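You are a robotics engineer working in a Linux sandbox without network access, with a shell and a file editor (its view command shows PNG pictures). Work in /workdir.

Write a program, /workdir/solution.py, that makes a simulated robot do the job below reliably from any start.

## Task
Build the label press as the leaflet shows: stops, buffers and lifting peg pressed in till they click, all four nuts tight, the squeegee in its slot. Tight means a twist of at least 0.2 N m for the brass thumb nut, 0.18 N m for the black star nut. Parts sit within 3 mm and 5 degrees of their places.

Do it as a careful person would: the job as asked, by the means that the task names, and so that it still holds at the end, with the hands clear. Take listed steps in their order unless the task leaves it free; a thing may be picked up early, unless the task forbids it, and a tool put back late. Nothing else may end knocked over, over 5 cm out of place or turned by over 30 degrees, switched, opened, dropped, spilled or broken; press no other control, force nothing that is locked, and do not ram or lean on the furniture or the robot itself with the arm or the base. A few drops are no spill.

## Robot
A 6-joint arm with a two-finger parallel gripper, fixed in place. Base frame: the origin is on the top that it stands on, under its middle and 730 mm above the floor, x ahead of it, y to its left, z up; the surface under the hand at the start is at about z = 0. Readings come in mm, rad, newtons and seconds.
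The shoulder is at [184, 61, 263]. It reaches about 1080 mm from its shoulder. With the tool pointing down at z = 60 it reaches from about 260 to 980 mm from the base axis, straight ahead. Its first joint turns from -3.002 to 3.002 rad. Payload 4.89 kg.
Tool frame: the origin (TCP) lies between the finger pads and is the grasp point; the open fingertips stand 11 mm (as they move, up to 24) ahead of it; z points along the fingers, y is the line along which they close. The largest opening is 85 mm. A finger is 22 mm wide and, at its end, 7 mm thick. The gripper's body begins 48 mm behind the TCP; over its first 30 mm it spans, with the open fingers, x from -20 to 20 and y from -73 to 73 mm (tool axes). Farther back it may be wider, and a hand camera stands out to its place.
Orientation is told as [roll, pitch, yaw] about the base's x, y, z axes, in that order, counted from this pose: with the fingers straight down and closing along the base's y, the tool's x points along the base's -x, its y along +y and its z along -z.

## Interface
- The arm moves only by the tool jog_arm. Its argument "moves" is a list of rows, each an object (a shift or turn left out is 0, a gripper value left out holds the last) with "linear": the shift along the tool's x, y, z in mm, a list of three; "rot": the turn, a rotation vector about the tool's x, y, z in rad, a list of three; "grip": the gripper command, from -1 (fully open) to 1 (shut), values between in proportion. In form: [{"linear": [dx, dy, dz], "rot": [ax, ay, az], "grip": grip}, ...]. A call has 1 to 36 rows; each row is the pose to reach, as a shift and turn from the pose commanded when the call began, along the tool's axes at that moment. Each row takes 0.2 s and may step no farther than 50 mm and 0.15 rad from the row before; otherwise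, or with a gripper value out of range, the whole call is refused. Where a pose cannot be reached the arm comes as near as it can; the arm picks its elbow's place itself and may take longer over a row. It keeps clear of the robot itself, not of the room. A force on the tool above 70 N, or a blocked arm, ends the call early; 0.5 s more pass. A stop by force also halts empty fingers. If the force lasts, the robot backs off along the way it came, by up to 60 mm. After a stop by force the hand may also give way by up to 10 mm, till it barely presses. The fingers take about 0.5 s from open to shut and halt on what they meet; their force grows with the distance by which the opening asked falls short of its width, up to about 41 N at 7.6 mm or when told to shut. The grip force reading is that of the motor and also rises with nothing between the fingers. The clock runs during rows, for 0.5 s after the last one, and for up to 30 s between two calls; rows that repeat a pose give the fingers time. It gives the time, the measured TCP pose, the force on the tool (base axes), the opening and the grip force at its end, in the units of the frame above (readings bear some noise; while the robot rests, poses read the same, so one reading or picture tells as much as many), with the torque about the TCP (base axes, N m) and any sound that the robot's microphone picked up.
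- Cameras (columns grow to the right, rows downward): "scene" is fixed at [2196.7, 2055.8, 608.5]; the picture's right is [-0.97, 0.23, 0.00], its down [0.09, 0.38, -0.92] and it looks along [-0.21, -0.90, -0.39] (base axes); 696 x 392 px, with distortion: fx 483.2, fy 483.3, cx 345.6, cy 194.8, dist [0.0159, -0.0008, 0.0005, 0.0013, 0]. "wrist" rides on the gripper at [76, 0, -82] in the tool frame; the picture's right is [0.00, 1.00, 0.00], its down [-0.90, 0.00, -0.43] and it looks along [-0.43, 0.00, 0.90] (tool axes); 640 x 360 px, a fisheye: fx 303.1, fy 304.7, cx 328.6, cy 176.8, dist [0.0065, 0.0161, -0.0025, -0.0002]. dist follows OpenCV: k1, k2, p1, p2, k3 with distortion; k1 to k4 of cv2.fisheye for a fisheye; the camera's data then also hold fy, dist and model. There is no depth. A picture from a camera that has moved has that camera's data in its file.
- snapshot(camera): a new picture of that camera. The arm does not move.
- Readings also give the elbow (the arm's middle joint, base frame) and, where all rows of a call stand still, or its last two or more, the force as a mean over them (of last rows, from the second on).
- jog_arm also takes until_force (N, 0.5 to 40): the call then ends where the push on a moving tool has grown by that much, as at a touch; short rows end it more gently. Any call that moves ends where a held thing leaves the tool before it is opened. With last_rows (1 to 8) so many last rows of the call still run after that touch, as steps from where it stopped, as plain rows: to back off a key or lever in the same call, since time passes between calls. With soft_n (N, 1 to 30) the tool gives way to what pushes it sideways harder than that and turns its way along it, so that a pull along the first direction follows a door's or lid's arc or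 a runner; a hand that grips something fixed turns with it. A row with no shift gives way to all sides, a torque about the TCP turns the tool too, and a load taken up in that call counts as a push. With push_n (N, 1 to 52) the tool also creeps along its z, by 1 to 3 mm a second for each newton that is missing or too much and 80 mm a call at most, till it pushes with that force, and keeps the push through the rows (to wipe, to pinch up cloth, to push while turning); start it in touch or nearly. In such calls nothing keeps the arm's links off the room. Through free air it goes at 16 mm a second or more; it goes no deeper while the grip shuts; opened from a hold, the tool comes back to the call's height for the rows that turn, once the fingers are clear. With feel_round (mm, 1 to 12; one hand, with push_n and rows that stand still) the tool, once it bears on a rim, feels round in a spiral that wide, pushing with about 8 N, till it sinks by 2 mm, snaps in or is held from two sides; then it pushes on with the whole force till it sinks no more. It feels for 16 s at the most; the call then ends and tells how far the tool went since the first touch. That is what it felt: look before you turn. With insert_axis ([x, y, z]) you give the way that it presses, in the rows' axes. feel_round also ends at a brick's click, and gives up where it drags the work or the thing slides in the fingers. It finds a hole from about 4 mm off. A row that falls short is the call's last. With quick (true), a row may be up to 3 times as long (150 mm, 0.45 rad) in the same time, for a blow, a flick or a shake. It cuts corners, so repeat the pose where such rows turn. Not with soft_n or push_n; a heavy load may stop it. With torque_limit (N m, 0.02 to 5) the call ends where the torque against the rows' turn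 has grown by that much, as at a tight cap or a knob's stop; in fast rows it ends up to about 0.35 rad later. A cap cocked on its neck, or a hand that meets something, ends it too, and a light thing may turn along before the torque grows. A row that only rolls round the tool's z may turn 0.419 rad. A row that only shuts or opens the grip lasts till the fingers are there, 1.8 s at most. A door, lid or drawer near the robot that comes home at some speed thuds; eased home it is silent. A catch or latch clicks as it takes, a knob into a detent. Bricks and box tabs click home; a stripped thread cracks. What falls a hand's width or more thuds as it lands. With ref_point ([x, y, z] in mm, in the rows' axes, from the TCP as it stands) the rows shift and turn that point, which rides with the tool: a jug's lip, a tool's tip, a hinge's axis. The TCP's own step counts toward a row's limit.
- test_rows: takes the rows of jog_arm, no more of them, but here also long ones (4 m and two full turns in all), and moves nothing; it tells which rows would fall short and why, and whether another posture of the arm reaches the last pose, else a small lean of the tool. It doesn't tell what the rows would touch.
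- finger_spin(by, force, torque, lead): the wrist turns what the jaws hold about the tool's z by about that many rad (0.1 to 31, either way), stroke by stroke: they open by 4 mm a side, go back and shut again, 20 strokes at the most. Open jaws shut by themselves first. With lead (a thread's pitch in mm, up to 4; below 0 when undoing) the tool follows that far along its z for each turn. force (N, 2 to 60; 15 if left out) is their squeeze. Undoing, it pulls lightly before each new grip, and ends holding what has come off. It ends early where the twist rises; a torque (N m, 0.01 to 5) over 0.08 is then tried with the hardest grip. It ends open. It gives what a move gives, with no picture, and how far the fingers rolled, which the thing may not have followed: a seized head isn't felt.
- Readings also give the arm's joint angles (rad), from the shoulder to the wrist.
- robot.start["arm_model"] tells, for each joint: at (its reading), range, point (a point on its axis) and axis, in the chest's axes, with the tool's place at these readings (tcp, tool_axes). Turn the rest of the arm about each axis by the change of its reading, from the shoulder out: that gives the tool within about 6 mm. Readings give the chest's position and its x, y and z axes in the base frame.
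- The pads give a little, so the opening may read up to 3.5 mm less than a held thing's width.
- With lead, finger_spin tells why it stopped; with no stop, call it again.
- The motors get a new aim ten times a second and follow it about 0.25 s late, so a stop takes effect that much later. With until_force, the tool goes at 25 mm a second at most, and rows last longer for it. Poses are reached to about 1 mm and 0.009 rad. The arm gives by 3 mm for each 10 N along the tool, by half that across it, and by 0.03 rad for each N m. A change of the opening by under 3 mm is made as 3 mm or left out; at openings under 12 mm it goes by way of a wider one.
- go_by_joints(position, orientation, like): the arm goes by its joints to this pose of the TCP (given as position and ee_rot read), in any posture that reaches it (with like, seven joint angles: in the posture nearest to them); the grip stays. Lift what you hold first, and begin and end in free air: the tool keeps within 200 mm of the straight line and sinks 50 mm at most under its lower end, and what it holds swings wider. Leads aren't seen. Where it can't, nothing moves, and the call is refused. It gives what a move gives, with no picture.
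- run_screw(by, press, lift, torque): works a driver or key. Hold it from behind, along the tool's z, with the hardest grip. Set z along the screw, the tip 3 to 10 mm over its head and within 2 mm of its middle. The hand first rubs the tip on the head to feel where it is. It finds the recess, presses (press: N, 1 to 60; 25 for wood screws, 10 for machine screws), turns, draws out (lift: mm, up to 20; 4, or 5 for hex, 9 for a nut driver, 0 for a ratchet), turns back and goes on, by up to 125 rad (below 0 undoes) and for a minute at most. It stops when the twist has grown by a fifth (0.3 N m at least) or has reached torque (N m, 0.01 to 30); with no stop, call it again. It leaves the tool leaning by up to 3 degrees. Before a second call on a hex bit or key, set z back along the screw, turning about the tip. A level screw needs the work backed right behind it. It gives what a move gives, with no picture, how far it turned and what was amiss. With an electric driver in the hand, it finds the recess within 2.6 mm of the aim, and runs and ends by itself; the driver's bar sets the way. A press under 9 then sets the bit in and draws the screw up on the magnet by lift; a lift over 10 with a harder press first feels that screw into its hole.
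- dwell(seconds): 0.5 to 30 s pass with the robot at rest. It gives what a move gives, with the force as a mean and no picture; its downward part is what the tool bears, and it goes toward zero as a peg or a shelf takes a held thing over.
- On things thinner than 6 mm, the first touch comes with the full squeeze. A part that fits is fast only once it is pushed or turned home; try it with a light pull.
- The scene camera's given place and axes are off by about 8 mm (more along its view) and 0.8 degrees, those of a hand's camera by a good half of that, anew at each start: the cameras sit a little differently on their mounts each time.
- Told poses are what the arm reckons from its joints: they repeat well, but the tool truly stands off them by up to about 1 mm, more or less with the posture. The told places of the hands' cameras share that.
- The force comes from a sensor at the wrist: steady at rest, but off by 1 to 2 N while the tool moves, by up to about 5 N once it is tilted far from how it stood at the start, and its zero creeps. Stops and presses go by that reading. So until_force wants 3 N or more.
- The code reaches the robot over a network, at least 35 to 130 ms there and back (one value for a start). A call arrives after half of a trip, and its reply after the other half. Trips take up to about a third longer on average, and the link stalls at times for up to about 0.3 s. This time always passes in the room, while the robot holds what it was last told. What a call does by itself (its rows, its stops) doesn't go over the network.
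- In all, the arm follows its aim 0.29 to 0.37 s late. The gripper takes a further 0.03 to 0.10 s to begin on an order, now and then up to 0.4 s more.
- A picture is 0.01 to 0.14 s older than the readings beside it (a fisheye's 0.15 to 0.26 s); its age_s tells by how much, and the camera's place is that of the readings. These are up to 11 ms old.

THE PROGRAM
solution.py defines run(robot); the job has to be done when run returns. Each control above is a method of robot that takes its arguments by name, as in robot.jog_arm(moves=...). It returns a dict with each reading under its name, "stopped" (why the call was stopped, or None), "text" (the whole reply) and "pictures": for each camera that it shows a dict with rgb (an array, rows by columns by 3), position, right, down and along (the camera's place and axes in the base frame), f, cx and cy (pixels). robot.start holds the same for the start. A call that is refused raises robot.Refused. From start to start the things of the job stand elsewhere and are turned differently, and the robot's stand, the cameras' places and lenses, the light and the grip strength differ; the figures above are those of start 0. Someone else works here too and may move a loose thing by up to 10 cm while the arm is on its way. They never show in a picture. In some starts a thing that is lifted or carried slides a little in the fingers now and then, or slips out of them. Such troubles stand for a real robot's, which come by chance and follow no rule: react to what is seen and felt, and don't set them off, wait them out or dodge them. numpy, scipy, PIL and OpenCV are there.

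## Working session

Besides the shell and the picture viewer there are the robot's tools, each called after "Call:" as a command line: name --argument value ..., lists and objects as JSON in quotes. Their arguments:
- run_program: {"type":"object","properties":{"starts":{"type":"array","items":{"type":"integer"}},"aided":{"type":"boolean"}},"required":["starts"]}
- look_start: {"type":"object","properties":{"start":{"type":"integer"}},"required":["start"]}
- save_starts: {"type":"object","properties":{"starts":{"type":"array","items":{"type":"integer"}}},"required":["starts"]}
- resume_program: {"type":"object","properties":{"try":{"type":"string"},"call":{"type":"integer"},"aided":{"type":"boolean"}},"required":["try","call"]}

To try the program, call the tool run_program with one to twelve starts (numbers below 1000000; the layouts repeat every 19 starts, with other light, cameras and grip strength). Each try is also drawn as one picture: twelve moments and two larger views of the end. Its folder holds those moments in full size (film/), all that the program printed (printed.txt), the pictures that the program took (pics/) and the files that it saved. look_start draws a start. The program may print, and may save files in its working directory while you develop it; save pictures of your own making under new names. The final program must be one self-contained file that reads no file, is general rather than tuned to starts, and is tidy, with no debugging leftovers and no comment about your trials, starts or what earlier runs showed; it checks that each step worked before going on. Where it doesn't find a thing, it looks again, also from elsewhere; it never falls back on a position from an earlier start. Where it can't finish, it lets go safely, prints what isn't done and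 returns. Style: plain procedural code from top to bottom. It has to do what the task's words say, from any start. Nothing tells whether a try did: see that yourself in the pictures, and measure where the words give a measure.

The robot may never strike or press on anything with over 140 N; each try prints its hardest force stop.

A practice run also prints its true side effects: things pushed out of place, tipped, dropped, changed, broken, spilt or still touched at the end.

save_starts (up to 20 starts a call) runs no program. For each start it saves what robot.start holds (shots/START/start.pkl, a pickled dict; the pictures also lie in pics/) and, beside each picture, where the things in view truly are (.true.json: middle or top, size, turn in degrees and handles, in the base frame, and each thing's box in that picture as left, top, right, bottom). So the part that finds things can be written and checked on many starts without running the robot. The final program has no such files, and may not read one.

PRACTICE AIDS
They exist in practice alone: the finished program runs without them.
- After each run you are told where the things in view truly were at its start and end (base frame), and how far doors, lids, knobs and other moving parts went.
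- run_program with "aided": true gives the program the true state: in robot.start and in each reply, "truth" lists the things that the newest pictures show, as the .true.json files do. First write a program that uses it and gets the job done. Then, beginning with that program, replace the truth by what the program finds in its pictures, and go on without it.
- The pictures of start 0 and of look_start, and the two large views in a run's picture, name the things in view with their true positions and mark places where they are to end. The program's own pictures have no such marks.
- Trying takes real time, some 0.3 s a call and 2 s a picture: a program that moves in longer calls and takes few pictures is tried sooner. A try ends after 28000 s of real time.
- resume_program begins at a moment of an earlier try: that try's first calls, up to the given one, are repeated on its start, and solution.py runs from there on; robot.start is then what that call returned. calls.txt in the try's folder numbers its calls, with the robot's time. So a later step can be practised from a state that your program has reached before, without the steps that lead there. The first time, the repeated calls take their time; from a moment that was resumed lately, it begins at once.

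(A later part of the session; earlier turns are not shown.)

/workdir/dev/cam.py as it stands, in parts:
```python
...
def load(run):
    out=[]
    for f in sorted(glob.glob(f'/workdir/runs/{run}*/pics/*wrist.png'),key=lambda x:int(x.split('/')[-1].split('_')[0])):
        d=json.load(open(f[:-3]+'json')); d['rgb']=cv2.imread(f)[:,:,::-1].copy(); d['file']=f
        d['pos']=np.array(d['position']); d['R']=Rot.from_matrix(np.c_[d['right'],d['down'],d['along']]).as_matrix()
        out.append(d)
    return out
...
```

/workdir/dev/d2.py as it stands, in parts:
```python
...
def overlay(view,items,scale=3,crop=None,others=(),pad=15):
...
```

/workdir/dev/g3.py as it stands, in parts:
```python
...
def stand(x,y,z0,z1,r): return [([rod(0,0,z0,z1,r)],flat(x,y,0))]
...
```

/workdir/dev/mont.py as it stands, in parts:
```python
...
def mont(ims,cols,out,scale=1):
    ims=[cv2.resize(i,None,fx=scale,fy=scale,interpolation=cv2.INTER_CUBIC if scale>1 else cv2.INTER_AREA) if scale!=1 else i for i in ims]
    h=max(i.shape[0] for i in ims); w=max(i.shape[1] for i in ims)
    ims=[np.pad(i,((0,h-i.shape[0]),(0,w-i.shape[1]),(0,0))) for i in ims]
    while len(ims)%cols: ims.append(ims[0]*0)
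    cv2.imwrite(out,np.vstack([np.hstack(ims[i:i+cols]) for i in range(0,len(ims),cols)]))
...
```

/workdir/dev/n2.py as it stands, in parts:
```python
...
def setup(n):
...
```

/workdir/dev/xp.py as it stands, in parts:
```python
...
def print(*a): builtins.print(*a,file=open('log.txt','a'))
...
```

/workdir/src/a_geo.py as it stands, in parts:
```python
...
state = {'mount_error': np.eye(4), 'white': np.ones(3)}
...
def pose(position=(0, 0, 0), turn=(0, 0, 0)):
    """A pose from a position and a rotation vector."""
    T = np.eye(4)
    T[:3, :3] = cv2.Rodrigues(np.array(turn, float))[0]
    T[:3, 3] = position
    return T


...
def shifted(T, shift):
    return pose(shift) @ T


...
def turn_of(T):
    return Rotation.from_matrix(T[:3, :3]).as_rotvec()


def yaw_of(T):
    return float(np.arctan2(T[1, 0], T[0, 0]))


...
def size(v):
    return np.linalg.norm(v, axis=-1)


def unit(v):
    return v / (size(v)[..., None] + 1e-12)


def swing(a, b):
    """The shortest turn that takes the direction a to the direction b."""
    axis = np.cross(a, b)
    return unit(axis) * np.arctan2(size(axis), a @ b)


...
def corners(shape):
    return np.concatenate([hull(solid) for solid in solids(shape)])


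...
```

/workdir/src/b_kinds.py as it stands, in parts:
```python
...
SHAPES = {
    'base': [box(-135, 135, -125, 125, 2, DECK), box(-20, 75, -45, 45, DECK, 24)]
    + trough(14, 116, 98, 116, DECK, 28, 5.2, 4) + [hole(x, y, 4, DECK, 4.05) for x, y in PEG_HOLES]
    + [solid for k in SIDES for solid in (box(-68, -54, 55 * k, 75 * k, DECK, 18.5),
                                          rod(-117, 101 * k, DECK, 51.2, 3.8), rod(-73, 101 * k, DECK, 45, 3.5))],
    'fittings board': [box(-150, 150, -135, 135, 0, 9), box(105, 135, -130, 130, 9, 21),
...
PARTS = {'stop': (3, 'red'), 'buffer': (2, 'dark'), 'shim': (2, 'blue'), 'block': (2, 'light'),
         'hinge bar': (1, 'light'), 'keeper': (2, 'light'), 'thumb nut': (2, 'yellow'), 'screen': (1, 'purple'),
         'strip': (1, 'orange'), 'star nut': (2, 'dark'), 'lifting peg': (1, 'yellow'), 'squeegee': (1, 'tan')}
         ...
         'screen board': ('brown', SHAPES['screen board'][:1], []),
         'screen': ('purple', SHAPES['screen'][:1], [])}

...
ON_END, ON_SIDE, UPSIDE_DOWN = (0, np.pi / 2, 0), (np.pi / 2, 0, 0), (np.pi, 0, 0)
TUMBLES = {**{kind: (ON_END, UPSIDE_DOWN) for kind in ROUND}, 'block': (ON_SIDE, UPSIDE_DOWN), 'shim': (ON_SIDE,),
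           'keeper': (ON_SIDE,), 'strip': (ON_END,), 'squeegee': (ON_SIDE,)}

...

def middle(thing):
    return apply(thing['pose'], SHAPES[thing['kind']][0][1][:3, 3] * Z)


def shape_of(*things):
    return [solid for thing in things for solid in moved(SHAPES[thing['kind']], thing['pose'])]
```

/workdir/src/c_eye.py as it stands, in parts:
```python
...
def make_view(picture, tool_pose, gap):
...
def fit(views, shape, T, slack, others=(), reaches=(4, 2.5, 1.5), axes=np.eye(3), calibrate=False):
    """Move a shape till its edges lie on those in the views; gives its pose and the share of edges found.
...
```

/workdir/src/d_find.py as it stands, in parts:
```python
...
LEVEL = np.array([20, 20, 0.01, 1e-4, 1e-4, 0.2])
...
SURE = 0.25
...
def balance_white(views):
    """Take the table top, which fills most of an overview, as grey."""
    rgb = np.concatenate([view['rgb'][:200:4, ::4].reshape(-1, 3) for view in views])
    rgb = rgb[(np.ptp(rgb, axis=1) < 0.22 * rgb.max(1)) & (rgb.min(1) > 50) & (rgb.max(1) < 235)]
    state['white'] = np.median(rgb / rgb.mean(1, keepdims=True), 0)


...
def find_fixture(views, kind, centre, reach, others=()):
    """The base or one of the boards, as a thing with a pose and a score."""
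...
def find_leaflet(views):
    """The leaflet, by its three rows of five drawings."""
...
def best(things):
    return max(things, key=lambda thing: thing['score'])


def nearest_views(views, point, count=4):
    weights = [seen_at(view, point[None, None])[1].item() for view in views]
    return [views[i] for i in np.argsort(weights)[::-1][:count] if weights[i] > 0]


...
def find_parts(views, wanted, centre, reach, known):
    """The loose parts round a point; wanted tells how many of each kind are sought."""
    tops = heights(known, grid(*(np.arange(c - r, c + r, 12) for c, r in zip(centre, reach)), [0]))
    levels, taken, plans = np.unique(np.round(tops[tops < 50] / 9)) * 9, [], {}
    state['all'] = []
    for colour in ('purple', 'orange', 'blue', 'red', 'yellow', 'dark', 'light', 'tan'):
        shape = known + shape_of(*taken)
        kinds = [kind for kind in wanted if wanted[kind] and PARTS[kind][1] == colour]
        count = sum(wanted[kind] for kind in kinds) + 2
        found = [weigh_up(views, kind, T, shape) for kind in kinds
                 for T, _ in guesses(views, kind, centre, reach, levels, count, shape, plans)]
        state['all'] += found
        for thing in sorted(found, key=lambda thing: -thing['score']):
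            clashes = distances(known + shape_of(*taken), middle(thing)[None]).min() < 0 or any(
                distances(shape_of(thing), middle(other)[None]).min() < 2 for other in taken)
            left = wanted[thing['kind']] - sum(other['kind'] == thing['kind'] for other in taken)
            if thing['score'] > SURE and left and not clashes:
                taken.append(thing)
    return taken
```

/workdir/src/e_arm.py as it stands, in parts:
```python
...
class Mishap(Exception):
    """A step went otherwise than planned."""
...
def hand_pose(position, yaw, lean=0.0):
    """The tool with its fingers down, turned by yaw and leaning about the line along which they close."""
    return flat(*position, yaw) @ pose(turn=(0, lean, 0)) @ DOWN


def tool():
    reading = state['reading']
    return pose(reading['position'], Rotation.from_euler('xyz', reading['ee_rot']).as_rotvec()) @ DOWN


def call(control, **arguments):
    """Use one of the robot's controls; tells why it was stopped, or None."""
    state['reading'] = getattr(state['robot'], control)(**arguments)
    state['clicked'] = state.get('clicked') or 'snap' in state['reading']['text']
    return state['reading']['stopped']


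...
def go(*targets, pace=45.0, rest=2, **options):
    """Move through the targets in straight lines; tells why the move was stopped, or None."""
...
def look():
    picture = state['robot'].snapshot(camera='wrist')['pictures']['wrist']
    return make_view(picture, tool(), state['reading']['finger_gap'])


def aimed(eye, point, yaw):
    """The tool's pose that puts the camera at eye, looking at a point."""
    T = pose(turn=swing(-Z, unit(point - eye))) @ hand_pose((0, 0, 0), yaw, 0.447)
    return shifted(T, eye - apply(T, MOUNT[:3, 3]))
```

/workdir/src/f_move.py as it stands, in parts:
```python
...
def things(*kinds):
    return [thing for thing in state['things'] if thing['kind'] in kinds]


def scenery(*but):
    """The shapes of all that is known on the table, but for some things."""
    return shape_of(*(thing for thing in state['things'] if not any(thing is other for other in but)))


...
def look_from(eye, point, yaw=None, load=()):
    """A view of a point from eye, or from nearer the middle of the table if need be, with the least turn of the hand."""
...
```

View /workdir/dev/v.png

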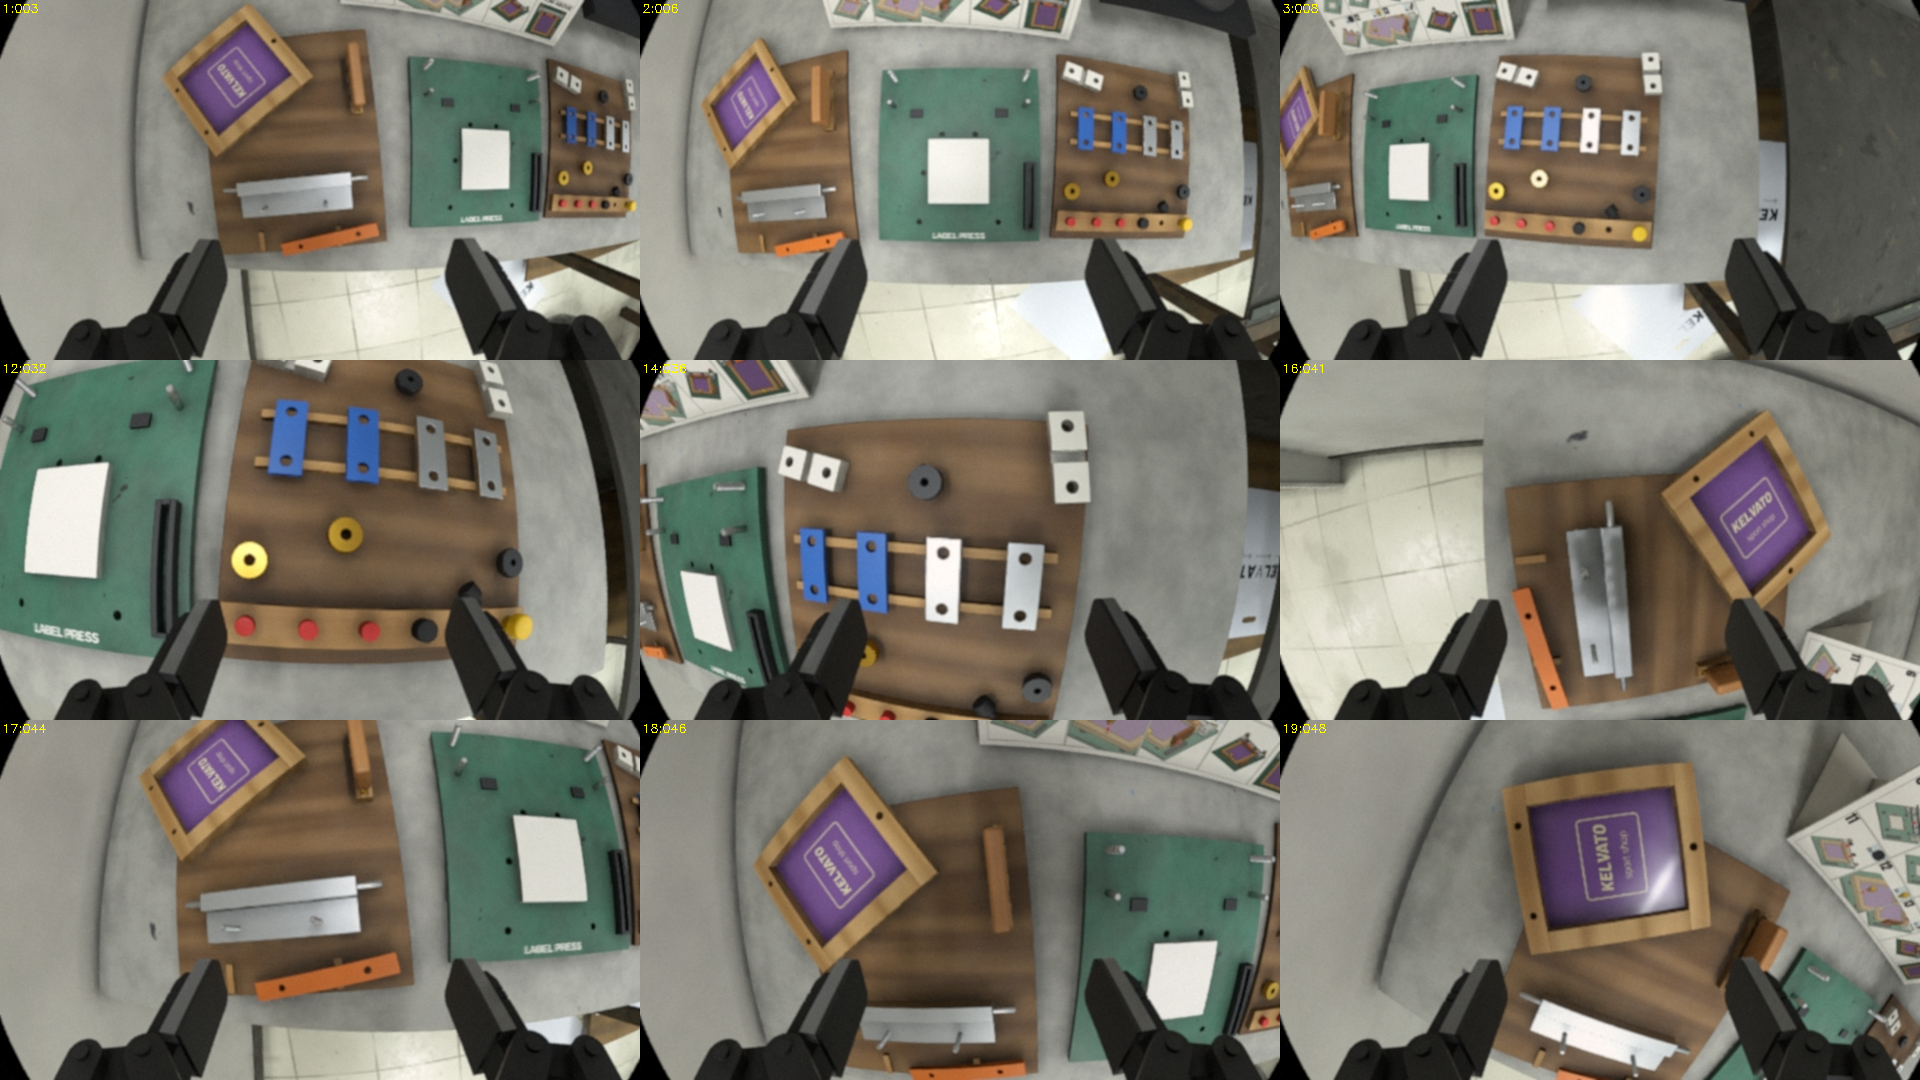

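```bash
cd /workdir; cat dev/xp.py; ls runs | tr '\n' ' '; for r in 014 015 016; do echo == $r; cat runs/${r}*/printed.txt | cut -c1-420 | grep -i -E "twist|rolled|snap|leant" | head -8; done
```

```text
from mot import *
from shapes import *
import pickle
np.set_printoptions(precision=2,suppress=True,linewidth=200)
NAME={'base':'press base','shim':'blue shim','keeper':'keeper plate','block':'white bearing block','stop':'red lay stop','buffer':'black buffer','peg':'yellow lifting peg','brass':'brass thumb nut','star':'black star nut','bar':'hinge bar','screen':'label screen','strip':'orange clamp strip','squeegee':'small squeegee'}
def begin(robot):
    state['robot']=robot; state['reading']=robot.start
    global call
def tlook():
    s=state['robot'].snapshot(camera='wrist')
    v=make_view(s['pictures']['wrist'],state['reading']['finger_gap']); v['truth']=s.get('truth',[])
    return v
def tpose(t,kind):
    c=np.array(t['centre'],float); yaw=np.radians(t['yaw']-90)
    off={'base':(0,0,26),'shim':(0,0,2.5),'keeper':(0,0,4),'block':(0,0,7.3),'stop':(0,0,1),'buffer':(0,0,2),'peg':(0,0,7),'brass':(0,0,8),'star':(0,0,8),'bar':(17.5,0,22),'screen':(0,0,9),'strip':(0,0,4),'squeegee':(0,0,29)}[kind]
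    return flat(*c,yaw)@pose(-np.array(off,float))
def tfind(v,kind,near=None):
    c=[t for t in v['truth'] if t['name']==NAME[kind]]
    if near is not None: c.sort(key=lambda t:np.linalg.norm(np.array(t['centre'][:2])-near[:2]))
    return tpose(c[0],kind) if c else None
def say(tag,text=False):
    r=state['reading']
    print(tag,'t',r['time'],r['position'],r['ee_rot'],'F',r['contact_force'],'M',r['moment'],'gap',r['finger_gap'],r['grip_force'],'|',r['stopped'])
    if text: print('   >>',[l for l in r['text'].split('\n') if l.split(':')[0] not in ('time','position','ee_rot','contact_force','moment','finger_gap','grip_force','joint angles','elbow','chest position','chest axes') and not l.startswith('joints allow')])
LEVEL=[20,20,0.01,1e-4,1e-4,0.2]
def calibrate(B):
    views=[]
    for yaw,lean,d in [(0,0.447,260),(-1.57,0.447,280),(-3.0,0,300),(-3.0,0.35,280),(-1.57,0,280),(0,0.15,280),(1.2,0.25,280)]:
        go(camera_on(B[:3,3]+[0,0,10],d,yaw,lean)); views.append(tlook())
    B,q=fit(views,BASE,B,LEVEL,reaches=(12,8,5,3,2,1.5),calibrate=True)
    print('cal',state['mount_error'][:3,3],turn_of(state['mount_error'])*1000,'base',B[:3,3],yaw_of(B),q)
    return B
def up(z=160):
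    T=tool(); go(shifted(T,[0,0,max(0,z-T[2,3])]))
def over(T,z=160): return shifted(T,[0,0,z-T[2,3]])
import builtins
def print(*a): builtins.print(*a,file=open('log.txt','a'))
def loadcal():
    B,state['mount_error']=pickle.load(open('/workdir/dev/cal.pkl','rb')); state['B']=B; return B
def pick(kind,near,grip,width,sym=(0,),high=110,guess=None):
    near=np.array(near,float)
    go(camera_on(np.r_[near,20],220,0,0.3)); v=tlook()
    P=guess if guess is not None else tfind(v,kind,near); P,q=fit([v],SH[kind],P,LEVEL)
    P=min((P@flat(0,0,0,s) for s in sym),key=lambda P:abs(arm_at(P@grip)[0]-0.0))
    G=P@grip; print('== pick',kind,P[:3,3],yaw_of(P),q)
    set_gap(width+12)
    go(over(G,high)); settle(shifted(G,[0,0,25])); v=tlook()
    P,q=fit([v],SH[kind],P,LEVEL); G=P@grip; print('close',P[:3,3],yaw_of(P),q)
    go(G,pace=8,until_force=10); say('at'); set_gap(0); say('grip')
    H=inv(tool())@P
    go(over(G,high)); say('lifted',True)
    return H
def inhand(kind,H):
    v=state['v']=tlook()
    Pn,q=fit([v],SH[kind],tool()@H,[1,1,.15,.01,.01,.02]); H2=inv(tool())@Pn; print('in hand',(inv(H)@H2)[:3,3],turn_of(inv(H)@H2),q)
    return H2
def place(kind,H,Q,hover,force=8,high=110,width=None,deeper=3):
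    G=Q@inv(H); go(over(G,high)); settle(shifted(G,[0,0,hover]))
    H=inhand(kind,H); B0=state['B']; B,q=fit([state['v']],BASE,B0,LEVEL,[(SH[kind],tool()@H)]); print('base',(inv(B0)@B)[:3,3],yaw_of(inv(B0)@B),q); Q=B@inv(B0)@Q; G=Q@inv(H); settle(shifted(G,[0,0,hover])); say('hover'); print('aim',G[:3,3],'miss',(inv(Q)@tool()@H)[:3,3],turn_of(inv(Q)@tool()@H))
    go(shifted(G,[0,0,-deeper]),pace=3,rest=0,until_force=force); say('touch',True); print('short',(inv(Q)@tool()@H)[:3,3]); tlook()
    return H
def leave(kind,width,Q,high=110):
    set_gap(width+6); say('open',True); go(over(tool(),high)); v=tlook()
    print([t for t in v['truth'] if t['name']==NAME[kind] and np.linalg.norm(t['centre'][:2]-Q[:2,3])<40])
def press(Q,top,yaw=0):
    set_gap(0); G=hand_pose(apply(Q,[0,0,top+24]),yaw); settle(shifted(G,[0,0,8]))
    go(shifted(G,[0,0,-3]),pace=2,rest=0,until_force=4); say('ptouch',True)
    for k in range(10):
        call('jog_arm',moves=[{'linear':[0,0,2]}]*3); say('push',True)
        if 'snap' in state['reading']['text']: break
    go(over(G,100)); v=tlook(); print([t for t in v['truth'] if np.linalg.norm(t['centre'][:2]-Q[:2,3])<10])
def grip_at(x,y,tipz,width,yaw,lean=0): return hand_pose((x,y,tipz),yaw,lean)@pose((0,0,-fingertip(width)))
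002_start1 003_start0 004_start0 005_start0 006_start0 007_start0 008_start15 009_start0 009_start1 009_start2 009_start3 009_start4 009_start5 009_start6 009_start7 009_start8 009_start9 010_start10 010_start11 010_start12 010_start13 010_start14 010_start15 010_start16 010_start17 010_start18 011_start15 012_start15 013_start15 014_start15 015_start15 016_start15 017_start2 018_start19 018_start20 018_start21 018_start22 018_start23 018_start24 018_start25 018_start26 018_start27 018_start28 019_start29 019_start30 019_start31 019_start32 019_start33 019_start34 019_start35 019_start36 019_start37 == 014
== 015
== 016
```

```bash
cd /workdir; ls runs/015*; for r in 013 014 015 016; do echo == $r; cat runs/${r}*/log.txt | cut -c1-520 | grep -i -E -B1 "twist|rolled|snap|leant" | head -12; done; sed -n 1,12p runs/016*/calls.txt; tail -3 runs/016*/calls.txt
```

```text
calls.txt
film
film.png
log.txt
pics
printed.txt
solution.py
== 013
== 014
== 015
spin t 426.0 [324.2, -439.9, 74.8] [-0.002, 0.012, 2.28] F [-0.3, -0.3, -0.2] M [0.03, -0.06, -0.01] gap 38.5 0.2 | None
   >> ['mean force: [-0.21, -0.27, -0.12]', 'fingers rolled: 19.722', 'strokes: 7']
--
spin t 489.0 [323.5, -439.0, 70.5] [0.0, 0.01, 2.287] F [-0.1, -0.4, 0.3] M [0.05, -0.02, 0.0] gap 38.5 0.1 | None
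   >> ['mean force: [-0.02, -0.35, 0.3]', 'fingers rolled: 15.708', 'strokes: 6']
[]
spin t 513.4 [323.0, -438.5, 69.8] [0.006, 0.002, -2.319] F [0.1, -0.4, -0.1] M [0.05, -0.01, 0.0] gap 38.5 0.1 | the twist at the wrist rose to the torque asked for
   >> ['mean force: [0.07, -0.56, -0.09]', 'fingers rolled: 2.217', 'strokes: 3', 'stopped: the twist at the wrist rose to the torque asked for']
[{'name': 'brass thumb nut', 'centre': [324.0, -438.0, 50.0], 'size': [26.0, 26.0, 16.0], 'yaw': -146.0, 'tilt': 0, 'foot_top_z': [41.0, 58.0]}]
spin t 525.3 [322.7, -438.3, 69.8] [0.002, 0.002, -2.33] F [-0.1, -0.9, 0.0] M [0.14, -0.02, 0.0] gap 38.5 0.0 | the twist at the wrist rose to the torque asked for
   >> ['mean force: [-0.13, -0.77, 0.0]', 'fingers rolled: 0.0', 'strokes: 2', 'stopped: the twist at the wrist rose to the torque asked for']
== 016
spin t 621.0 [324.6, -236.1, 77.0] [-0.002, 0.0, 2.616] F [-0.1, -0.4, 0.0] M [0.05, -0.02, 0.01] gap 39.2 0.1 | None
   >> ['mean force: [-0.08, -0.41, -0.16]', 'fingers rolled: 19.373', 'strokes: 7']
spin t 683.2 [324.7, -235.6, 72.2] [0.01, 0.005, 2.62] F [-0.2, -1.0, -0.1] M [0.13, -0.04, 0.01] gap 38.9 0.1 | None
   >> ['mean force: [-0.23, -0.83, -0.13]', 'fingers rolled: 15.708', 'strokes: 6']
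spin t 719.7 [324.9, -235.5, 71.1] [0.001, -0.002, -2.134] F [-0.2, -0.8, 0.1] M [0.11, -0.05, 0.01] gap 39.6 0.1 | the twist at the wrist rose to the torque asked for
   >> ['mean force: [-0.26, -0.86, 0.05]', 'fingers rolled: 5.358', 'strokes: 4', 'stopped: the twist at the wrist rose to the torque asked for']
--
spin t 872.4 [377.0, -293.8, 86.7] [0.0, -0.005, 2.616] F [0.1, -0.7, 0.0] M [0.09, 0.0, 0.01] gap 39.2 0.0 | None
   >> ['mean force: [0.31, -0.67, 0.08]', 'fingers rolled: 19.373', 'strokes: 7']
spin t 933.8 [376.8, -293.2, 83.9] [-0.003, 0.005, 2.623] F [0.5, -0.9, 0.0] M [0.14, 0.05, 0.0] gap 39.2 0.0 | None
   >> ['mean force: [0.27, -0.79, 0.11]', 'fingers rolled: 15.708', 'strokes: 6']
spin t 957.9 [376.9, -292.8, 83.5] [-0.002, 0.0, -2.498] F [0.2, -0.5, 0.5] M [0.08, 0.01, 0.0] gap 39.6 0.0 | the twist at the wrist rose to the torque asked for
1 1.7 s jog_arm
2 4.1 s jog_arm
3 4.2 s snapshot
4 5.8 s jog_arm
5 7.5 s jog_arm
6 8.9 s jog_arm
7 10.2 s jog_arm
8 11.6 s jog_arm
9 11.7 s snapshot
10 13.8 s jog_arm
11 15.2 s jog_arm
12 16.8 s jog_arm
380 993.3 s snapshot
381 996.7 s jog_arm
382 996.8 s snapshot
```

```bash
cd /workdir/dev; cat > n4.py <<'E'
from n2 import *
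ims=[]
for n,kinds in ((22,('thumb nut','lifting peg')),(28,('thumb nut','lifting peg')),(26,('thumb nut','lifting peg')),(25,('block','keeper')),(35,('block','keeper'))):
    V=setup(n); f=state['things'][2]; views=V[11:15]
    found=find_parts(views,{k:PARTS[k][0] for k in kinds},f['pose'][:2,3],(210,200),scenery())
    print(n,[(t['kind'],middle(t).round().tolist(),round(t['share'],2),round(t['contrast'],2)) for t in found])
    rest=sorted([t for t in state['all'] if all(size(middle(t)-middle(u))>20 for u in found)],key=lambda t:-t['score'])[:2]
    print('   ',[(t['kind'],middle(t).round().tolist(),round(t['pose'][2,2],1),round(t['share'],2),round(t['contrast'],2)) for t in rest])
    v=nearest_views(views,middle(rest[0]),1)[0] if rest else views[0]
    ims.append(overlay(v,[(SHAPES[t['kind']],t['pose']) for t in found+rest],2)[:,200:1100])
mont(ims,3,'v.png',0.7)
E
python3 n4.py; python3 - <<'E'
import pickle,glob
for f in sorted(glob.glob('/workdir/shots/*/start.pkl'))[:19]:
    s=pickle.load(open(f,'rb')); print(f.split('/')[-2],s['position'],s['ee_rot'],end=' | ')
E
```

```text
22 [('thumb nut', [489.0, -181.0, 20.0], 0.9, np.float64(0.84)), ('thumb nut', [518.0, -246.0, 20.0], 0.91, np.float64(0.74)), ('lifting peg', [566.0, -2.0, 11.0], 0.64, np.float64(0.9))]
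    [('lifting peg', [562.0, -28.0, 39.0], np.float64(1.0), 0.62, np.float64(0.89)), ('lifting peg', [563.0, -31.0, 32.0], np.float64(-0.0), 0.4, np.float64(0.49))]
28 [('thumb nut', [443.0, -165.0, 20.0], 0.97, np.float64(0.82)), ('lifting peg', [497.0, 0.0, 18.0], 0.95, np.float64(0.81)), ('thumb nut', [448.0, -225.0, 20.0], 0.96, np.float64(0.78))]
    [('lifting peg', [494.0, -20.0, 39.0], np.float64(1.0), 0.66, np.float64(0.89)), ('lifting peg', [495.0, -23.0, 32.0], np.float64(-0.0), 0.36, np.float64(0.61))]
26 [('thumb nut', [324.0, -11.0, 20.0], 0.74, np.float64(0.75)), ('lifting peg', [464.0, -178.0, 21.0], 0.64, np.float64(0.84))]
    [('thumb nut', [473.0, -234.0, 14.0], np.float64(-1.0), 0.24, np.float64(0.29)), ('lifting peg', [474.0, -231.0, 15.0], np.float64(-1.0), 0.21, np.float64(0.36))]
25 [('block', [266.0, -239.0, 16.0], 0.86, np.float64(0.66)), ('keeper', [363.0, -60.0, 21.0], 0.86, np.float64(0.56)), ('keeper', [359.0, -120.0, 21.0], 0.78, np.float64(0.61))]
    [('keeper', [528.0, -227.0, 23.0], np.float64(0.3), 0.54, np.float64(0.27)), ('keeper', [527.0, -249.0, 21.0], np.float64(-0.3), 0.51, np.float64(0.28))]
35 [('block', [342.0, -28.0, 16.0], 0.88, np.float64(0.49)), ('keeper', [417.0, -49.0, 21.0], 0.8, np.float64(0.58)), ('keeper', [417.0, -109.0, 21.0], 0.72, np.float64(0.64)), ('block', [417.0, -48.0, 16.0], 0.6, np.float64(0.53))]
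    [('keeper', [263.0, -318.0, 13.0], np.float64(-0.0), 0.48, np.float64(0.19)), ('keeper', [262.0, -328.0, 13.0], np.float64(0.0), 0.44, np.float64(0.17))]
0 [427.4, -443.8, 242.0] [-0.002, -0.002, 0.0] | 1 [466.5, -136.4, 309.9] [0.0, 0.0, 0.0] | 10 [395.5, -313.2, 321.0] [0.0, 0.002, 0.0] | 11 [617.6, -146.0, 288.7] [0.0, 0.0, 0.0] | 12 [432.3, -44.8, 282.1] [-0.002, -0.002, 0.0] | 13 [144.2, -517.3, 262.2] [0.0, -0.002, 0.004] | 14 [172.7, -566.6, 299.6] [0.0, 0.0, -0.002] | 15 [517.3, -146.3, 297.7] [0.0, 0.002, 0.0] | 16 [455.2, -228.5, 326.1] [0.0, 0.004, 0.0] | 17 [435.5, -15.5, 278.5] [-0.002, -0.002, 0.002] | 18 [509.4, -315.9, 317.1] [-0.006, 0.002, -0.002] | 2 [389.8, -233.4, 247.6] [0.0, 0.001, -0.002] | 3 [368.5, -415.3, 251.6] [0.0, 0.0, 0.0] | 4 [412.9, -454.1, 254.3] [0.0, 0.0, 0.002] | 5 [246.1, -553.2, 268.3] [0.0, 0.0, 0.0] | 6 [63.1, -637.2, 300.8] [0.0, 0.0, -0.001] | 7 [350.8, -394.7, 261.2] [0.0, 0.0, 0.0] | 8 [634.3, 27.4, 303.0] [0.0, 0.0, 0.0] | 9 [275.3, -362.2, 341.8] [0.002, 0.0, -0.002] | 
```

View /workdir/dev/v.png

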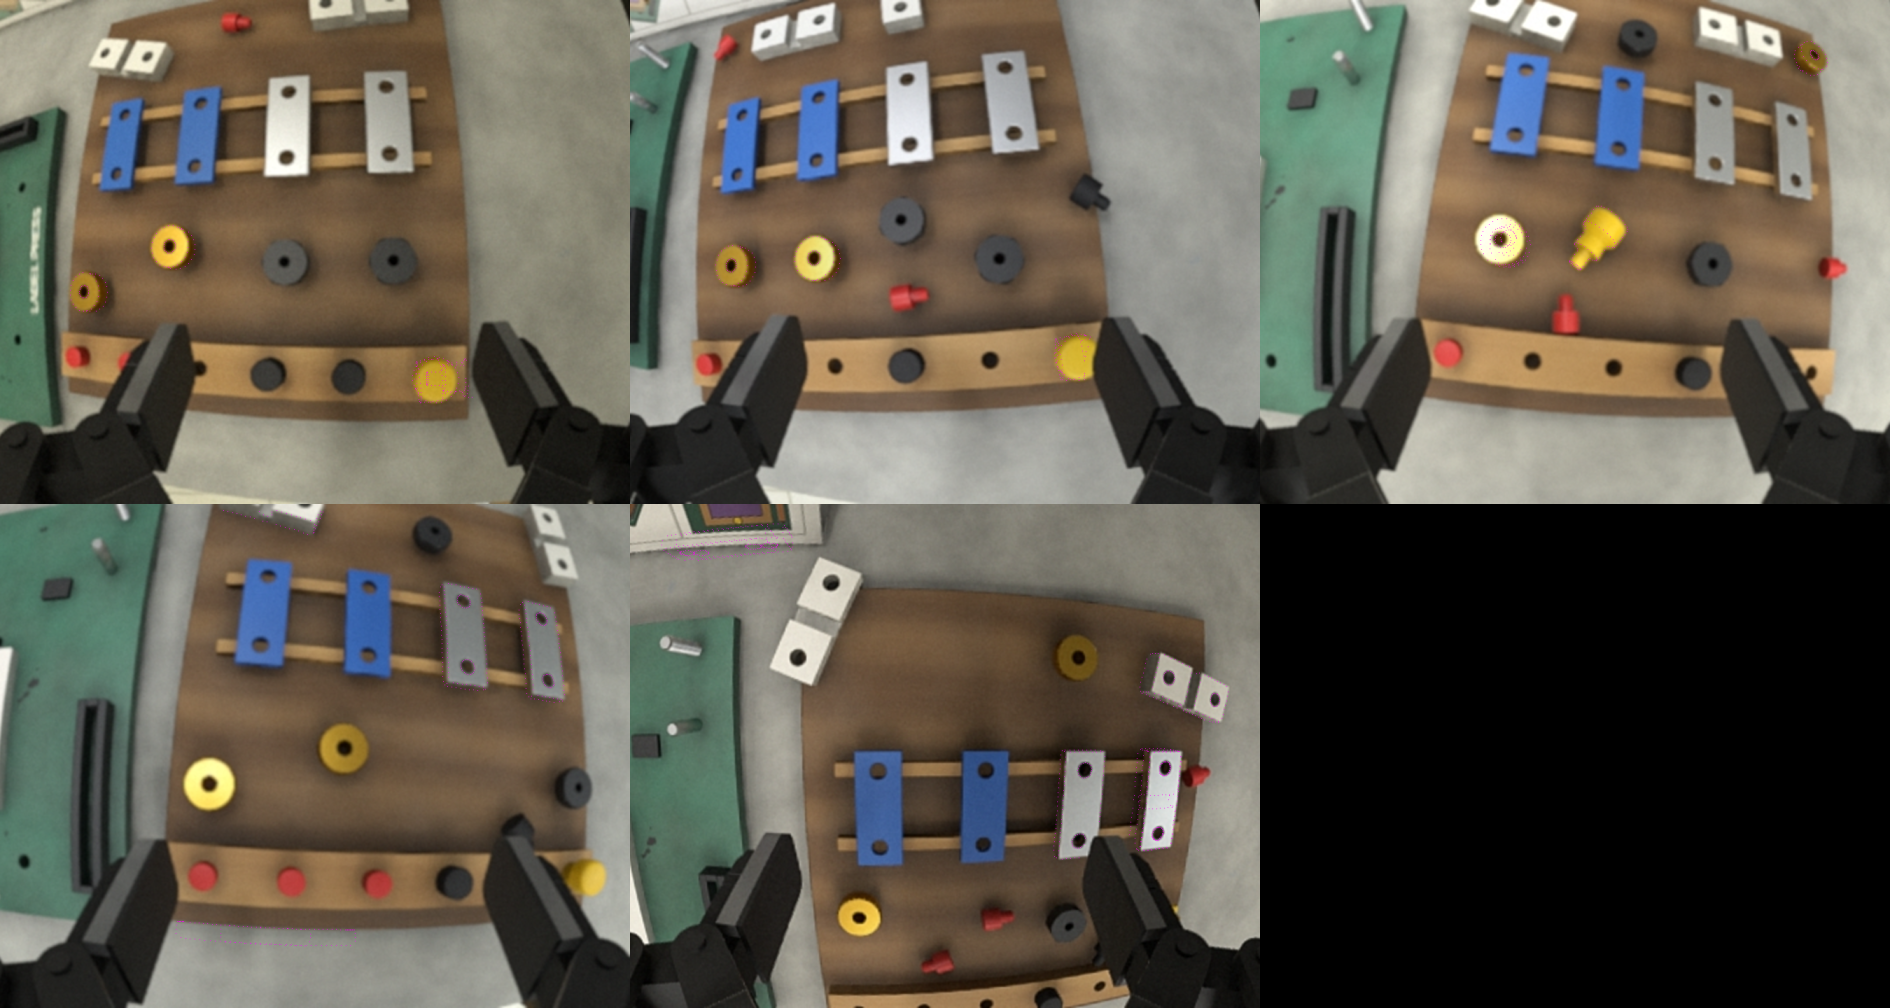

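```bash
cd /workdir; python3 - <<'E'
import re
def sub(f,a,b):
    s=open(f).read(); assert a in s,(f,a); open(f,'w').write(s.replace(a,b))
sub('src/e_arm.py','''    """The tool's pose that puts the camera at eye, looking at a point."""
    T = pose(turn=swing(-Z, unit(point - eye))) @ hand_pose((0, 0, 0), yaw, 0.447)''','''    """The tool's pose that puts the camera at eye, with a point in the middle of what the fingers leave of its view."""
    T = pose(turn=swing(-Z, unit(point - eye))) @ hand_pose((0, 0, 0), yaw, 0.3)''')
sub('src/b_kinds.py',"""         'screen': ('purple', SHAPES['screen'][:1], [])}""","""         'screen': ('purple', SHAPES['screen'][:1], []),
         'squeegee': ('tan', SHAPES['squeegee'][:1], [])}""")
sub('src/b_kinds.py',"""'block': (ON_SIDE, UPSIDE_DOWN), 'shim': (ON_SIDE,),
           'keeper': (ON_SIDE,), 'strip': (ON_END,), 'squeegee': (ON_SIDE,)}""","""'block': (ON_SIDE, UPSIDE_DOWN),
           'keeper': (ON_SIDE,), 'strip': (ON_END,)}""")
sub('src/b_kinds.py',"""def middle(thing):""","""def span_of(kind):
    return size(corners(SHAPES[kind])[:, :2]).max()


def middle(thing):""")
sub('src/f_move.py',"""    return shape_of(*(thing for thing in state['things'] if not any(thing is other for other in but)))""",
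"""    return shape_of(*(thing for thing in state['things'] if not any(thing is other for other in but)))""")
E
cat > src/g_world.py <<'E'
from f_move import *
# ---------------------------------------------------------------- looking round

BENCH = np.array([430.0, -400]), np.array([330.0, 600])
LARGE = ('hinge bar', 'screen', 'strip', 'squeegee')
SMALL = tuple(kind for kind in PARTS if kind not in LARGE)


def loose(*kinds):
    return [thing for thing in things(*kinds) if not thing.get('built')]


def press_so_far():
    return [thing for thing in state['things'] if thing.get('built')]


def forget(gone):
    state['things'] = [thing for thing in state['things'] if not any(thing is other for other in gone)]


def look_over(centre, reach, height, yaw=0.0):
    """Views that show each point of an area from two places or more."""
    rows, columns = np.maximum(np.round(2 * np.array(reach) / height / (0.62, 0.8)), (1, 2))
    views = []
    for i in np.arange(1, 2 * rows, 2) / rows - 1:
        for j in (np.arange(1, 2 * columns, 2) / columns - 1)[::-1 if len(views) // columns % 2 else 1]:
            x = centre[0] + i * reach[0]
            eye = x, centre[1] + j * max(reach[1], 110), height
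            views.append(look_from(eye, (x, centre[1] + 0.7 * j * reach[1], 20), yaw))
    return views


def renew_parts(views, centre, reach, kinds):
    """Replace what is known of the loose parts in an area by what the views show; gives the parts found."""
    forget([thing for thing in loose(*kinds) if all(np.abs(middle(thing)[:2] - centre) < np.subtract(reach, 12))])
    wanted = {kind: PARTS[kind][0] - len(things(kind)) for kind in kinds}
    found = find_parts(views, wanted, centre, reach, scenery())
    state['things'] += found
    return found


def find_base(views):
    """Find the base, and calibrate the camera on it from all round."""
    base = find_fixture(views, 'base', *BENCH)
    if base['score'] < SURE:
        base = find_fixture(look_over(*BENCH, 400), 'base', *BENCH)
    if base['score'] < SURE:
        raise Mishap('the base is not to be seen')
    centre = base['pose'][:3, 3]
    stands = ((0, 0, 260, 0), (90, 0, 270, 0), (0, -90, 260, -1.6), (0, 70, 280, -1.6), (-50, 0, 300, -3),
              (90, 0, 260, -3), (0, 60, 280, 1.2))
    close = [look_from(centre + stand[:3], centre, stand[3]) for stand in stands]
    T, share = fit(close, SHAPES['base'], base['pose'], LEVEL, reaches=(14, 10, 7, 5, 3, 2, 1.5), calibrate=True)
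    note('base', T[:3, 3], yaw_of(T), share, state['mount_error'][:3, 3], turn_of(state['mount_error']) * 1000)  # dev
    state['record'] += close  # dev
    if share < 0.5:
        raise Mishap('the base could not be measured')
    return dict(base, pose=T, built=True)


def survey():
    """Find the leaflet, the base, the two boards and the parts on them."""
    go(shifted(tool(), (390 - tool()[2, 3]) * Z), rest=0)
    overview = []
    for eye, point in [((400, y, 480), (400, y, 0)) for y in (-750, -420, -90)] + [((480, -420, 480), (200, -420, 60))]:
        go(aimed(np.array(eye, float), np.array(point, float), 0))
        overview.append(look())
    state['record'] = list(overview)  # dev
    balance_white(overview)
    state['things'] = [find_leaflet(overview)]
    state['things'] = [find_base(overview), find_leaflet(overview)]
    for name, kinds, reach, height in (('fittings board', SMALL, (195, 185), 240), ('screen board', LARGE, (270, 280), 330)):
        if name == 'screen board':
            renew_parts(overview, *BENCH, ['screen'])
        board = find_fixture(overview, name, *BENCH, scenery())
        if board['score'] > 0:
            centre = board['pose'][:2, 3]
            views = look_over(centre, reach, height)
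            state['record'] += views  # dev
            state['things'].append(best([board, find_fixture(views, name, centre, (260, 260), scenery())]))
            renew_parts(views, centre, np.add(reach, 20), kinds)
    for thing in state['things']: note(describe(thing))  # dev
E
cat > src/z_dev.py <<'E'
import builtins, pickle, time
np.set_printoptions(precision=2, suppress=True, linewidth=200)
T0 = time.time()
def note(*a):
    a = [round(float(x), 2) if isinstance(x, (float, np.floating)) else x for x in a]
    builtins.print(f"[{time.time()-T0:4.0f}s c{state.get('calls',0)} p{state.get('pics',0)}]", *a, file=open('log.txt', 'a') if 'robot' in state else None)
def describe(t):
    T = t['pose']
    return f"{t['kind']} {middle(t).round(1)} yaw {np.degrees(yaw_of(T)):.0f} tilt {np.degrees(np.arccos(np.clip(T[2,2],-1,1))):.0f} score {t['score']:.2f} sh {t.get('share',0):.2f}"
def slim(V): return [dict({k: v[k] for k in ('told', 'tool', 'fingers', 'lens')}, rgb=v['rgb'].astype(np.uint8)) for v in V]
def fat(V): return [dict(v, rgb=v['rgb'].astype(np.float32)) for v in V]
E
cat > build.py <<'E'
"""python3 build.py [final] [tail.py]: joins src/*.py into solution.py"""
import glob,re,sys
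final='final' in sys.argv; out=[]
for f in sorted(glob.glob('/workdir/src/[a-y]_*.py'))+([] if final else ['/workdir/src/z_dev.py'])+[a for a in sys.argv[1:] if a.endswith('.py')]:
    L=[l for l in open(f).read().rstrip('\n').split('\n') if not re.match(r'from [a-z]_\w+ import \*',l) and not (final and l.endswith('# dev'))]
    out.append('\n'.join(L))
text='\n\n\n'.join(out)+'\n'
open('/workdir/dev/lib.py' if 'lib' in sys.argv else '/workdir/solution.py','w').write(text)
E
cat > dev/tail_survey.py <<'E'
def run(robot):
    state.update(robot=robot, reading=robot.start, things=[])
    survey()
    pickle.dump((slim(state['record']), state['mount_error'], state['white'], state['things']), open('survey.pkl','wb'))
E
python3 - <<'E'
def sub(f,a,b):
    s=open(f).read(); assert a in s,(f,a); open(f,'w').write(s.replace(a,b))
sub('/workdir/src/e_arm.py',"""    state['clicked'] = state""","""    state['calls'] = state.get('calls', 0) + 1  # dev
    if state['reading']['stopped']: note('   stopped', control, state['reading']['stopped'], state['reading']['position'], state['reading']['contact_force'])  # dev
    state['clicked'] = state""")
sub('/workdir/src/e_arm.py',"""    return make_view(picture, tool()""","""    state['calls'], state['pics'] = state.get('calls', 0) + 1, state.get('pics', 0) + 1  # dev
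    return make_view(picture, tool()""")
sub('/workdir/src/d_find.py',"    state['all'] = []\n","    state['all'] = []  # dev\n")
sub('/workdir/src/d_find.py',"        state['all'] += found\n","        state['all'] += found  # dev\n")
E
python3 build.py dev/tail_survey.py; python3 -c "import solution"
```

```text
(no output)
```

Call:
run_program --starts '[19,20]'

```text
start 19: the program ran to its end; ended at 104 s after 47 calls; force stops 0; side effects: none; picture: runs/020_start19/film.png
truly, at the start (base frame, mm): press base middle [441.0, -339.0, 26.0], turned 90.0 degrees; blue shim middle [416.0, -129.0, 20.0], turned 90.0 degrees; white bearing block middle [319.0, -79.0, 16.0], turned 77.0 degrees; keeper plate middle [416.0, -9.0, 21.0], turned 90.0 degrees; blue shim middle [416.0, -69.0, 20.0], turned 90.0 degrees; white bearing block middle [329.0, 16.0, 16.0], turned -180.0 degrees; keeper plate middle [416.0, 51.0, 21.0], turned 90.0 degrees; hinge bar middle [522.0, -627.0, 31.0], turned 93.0 degrees; label screen middle [316.0, -693.0, 18.0], turned 129.0 degrees; orange clamp strip middle [631.0, -597.0, 4.0], turned 95.0 degrees; small squeegee middle [354.0, -532.0, 38.0], turned 93.0 degrees; red lay stop middle [333.0, 71.0, 16.0], turned 12.0 degrees; red lay stop middle [456.0, -167.0, 16.0], turned 20.0 degrees; red lay stop middle [530.0, -59.0, 16.0], turned -65.0 degrees; black buffer middle [561.0, -17.0, 23.0], turned 90.0 degrees; black buffer middle [536.0, -122.0, 18.0], turned 165.0 degrees
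truly, at the end (base frame, mm): press base middle [441.0, -339.0, 26.0], turned 90.0 degrees; blue shim middle [416.0, -129.0, 20.0], turned 90.0 degrees; white bearing block middle [319.0, -79.0, 16.0], turned 77.0 degrees; keeper plate middle [416.0, -9.0, 21.0], turned 90.0 degrees; blue shim middle [416.0, -69.0, 20.0], turned 90.0 degrees; white bearing block middle [329.0, 16.0, 16.0], turned -180.0 degrees; keeper plate middle [416.0, 51.0, 21.0], turned 90.0 degrees; hinge bar middle [522.0, -627.0, 31.0], turned 93.0 degrees; label screen middle [316.0, -693.0, 18.0], turned 129.0 degrees; orange clamp strip middle [631.0, -597.0, 4.0], turned 95.0 degrees; small squeegee middle [354.0, -532.0, 38.0], turned 93.0 degrees; red lay stop middle [456.0, -167.0, 16.0], turned 20.0 degrees; red lay stop middle [530.0, -59.0, 16.0], turned -65.0 degrees; black buffer middle [536.0, -122.0, 18.0], turned 165.0 degrees; brass thumb nut middle [499.0, -129.0, 17.0], turned 90.0 degrees; brass thumb nut middle [499.0, -69.0, 17.0], turned 90.0 degrees

start 20: the program ran to its end; ended at 98 s after 47 calls; force stops 0; side effects: none; picture: runs/020_start20/film.png
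truly, at the start (base frame, mm): press base middle [442.0, -389.0, 26.0], turned 90.0 degrees; blue shim middle [417.0, -179.0, 19.0], turned 90.0 degrees; white bearing block middle [328.0, -111.0, 16.0], turned 56.0 degrees; keeper plate middle [416.0, -59.0, 21.0], turned 90.0 degrees; blue shim middle [417.0, -119.0, 19.0], turned 90.0 degrees; white bearing block middle [329.0, -34.0, 16.0], turned -180.0 degrees; keeper plate middle [416.0, 1.0, 21.0], turned 90.0 degrees; hinge bar middle [508.0, -688.0, 31.0], turned 95.0 degrees; label screen middle [338.0, -797.0, 18.0], turned 44.0 degrees; orange clamp strip middle [602.0, -678.0, 14.0], turned 87.0 degrees; small squeegee middle [336.0, -598.0, 38.0], turned 95.0 degrees; red lay stop middle [562.0, -199.0, 22.0], turned 90.0 degrees; red lay stop middle [468.0, -215.0, 16.0], turned -79.0 degrees; red lay stop middle [321.0, -187.0, 16.0], turned 82.0 degrees; black buffer middle [561.0, -67.0, 23.0], turned 90.0 degrees; black buffer middle [532.0, -11.0, 18.0], turned -172.0 degrees
truly, at the end (base frame, mm): press base middle [442.0, -389.0, 26.0], turned 90.0 degrees; blue shim middle [417.0, -179.0, 19.0], turned 90.0 degrees; white bearing block middle [328.0, -111.0, 16.0], turned 56.0 degrees; blue shim middle [417.0, -119.0, 19.0], turned 90.0 degrees; white bearing block middle [329.0, -34.0, 16.0], turned -180.0 degrees; hinge bar middle [508.0, -688.0, 31.0], turned 95.0 degrees; label screen middle [338.0, -797.0, 18.0], turned 44.0 degrees; orange clamp strip middle [602.0, -678.0, 14.0], turned 87.0 degrees; small squeegee middle [336.0, -598.0, 38.0], turned 95.0 degrees; red lay stop middle [562.0, -199.0, 22.0], turned 90.0 degrees; red lay stop middle [468.0, -215.0, 16.0],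 turned -79.0 degrees; red lay stop middle [321.0, -187.0, 16.0], turned 82.0 degrees; brass thumb nut middle [500.0, -179.0, 17.0], turned 90.0 degrees; brass thumb nut middle [500.0, -119.0, 17.0], turned 90.0 degrees; screen board middle [426.0, -695.0, 11.0], turned 95.0 degrees
```

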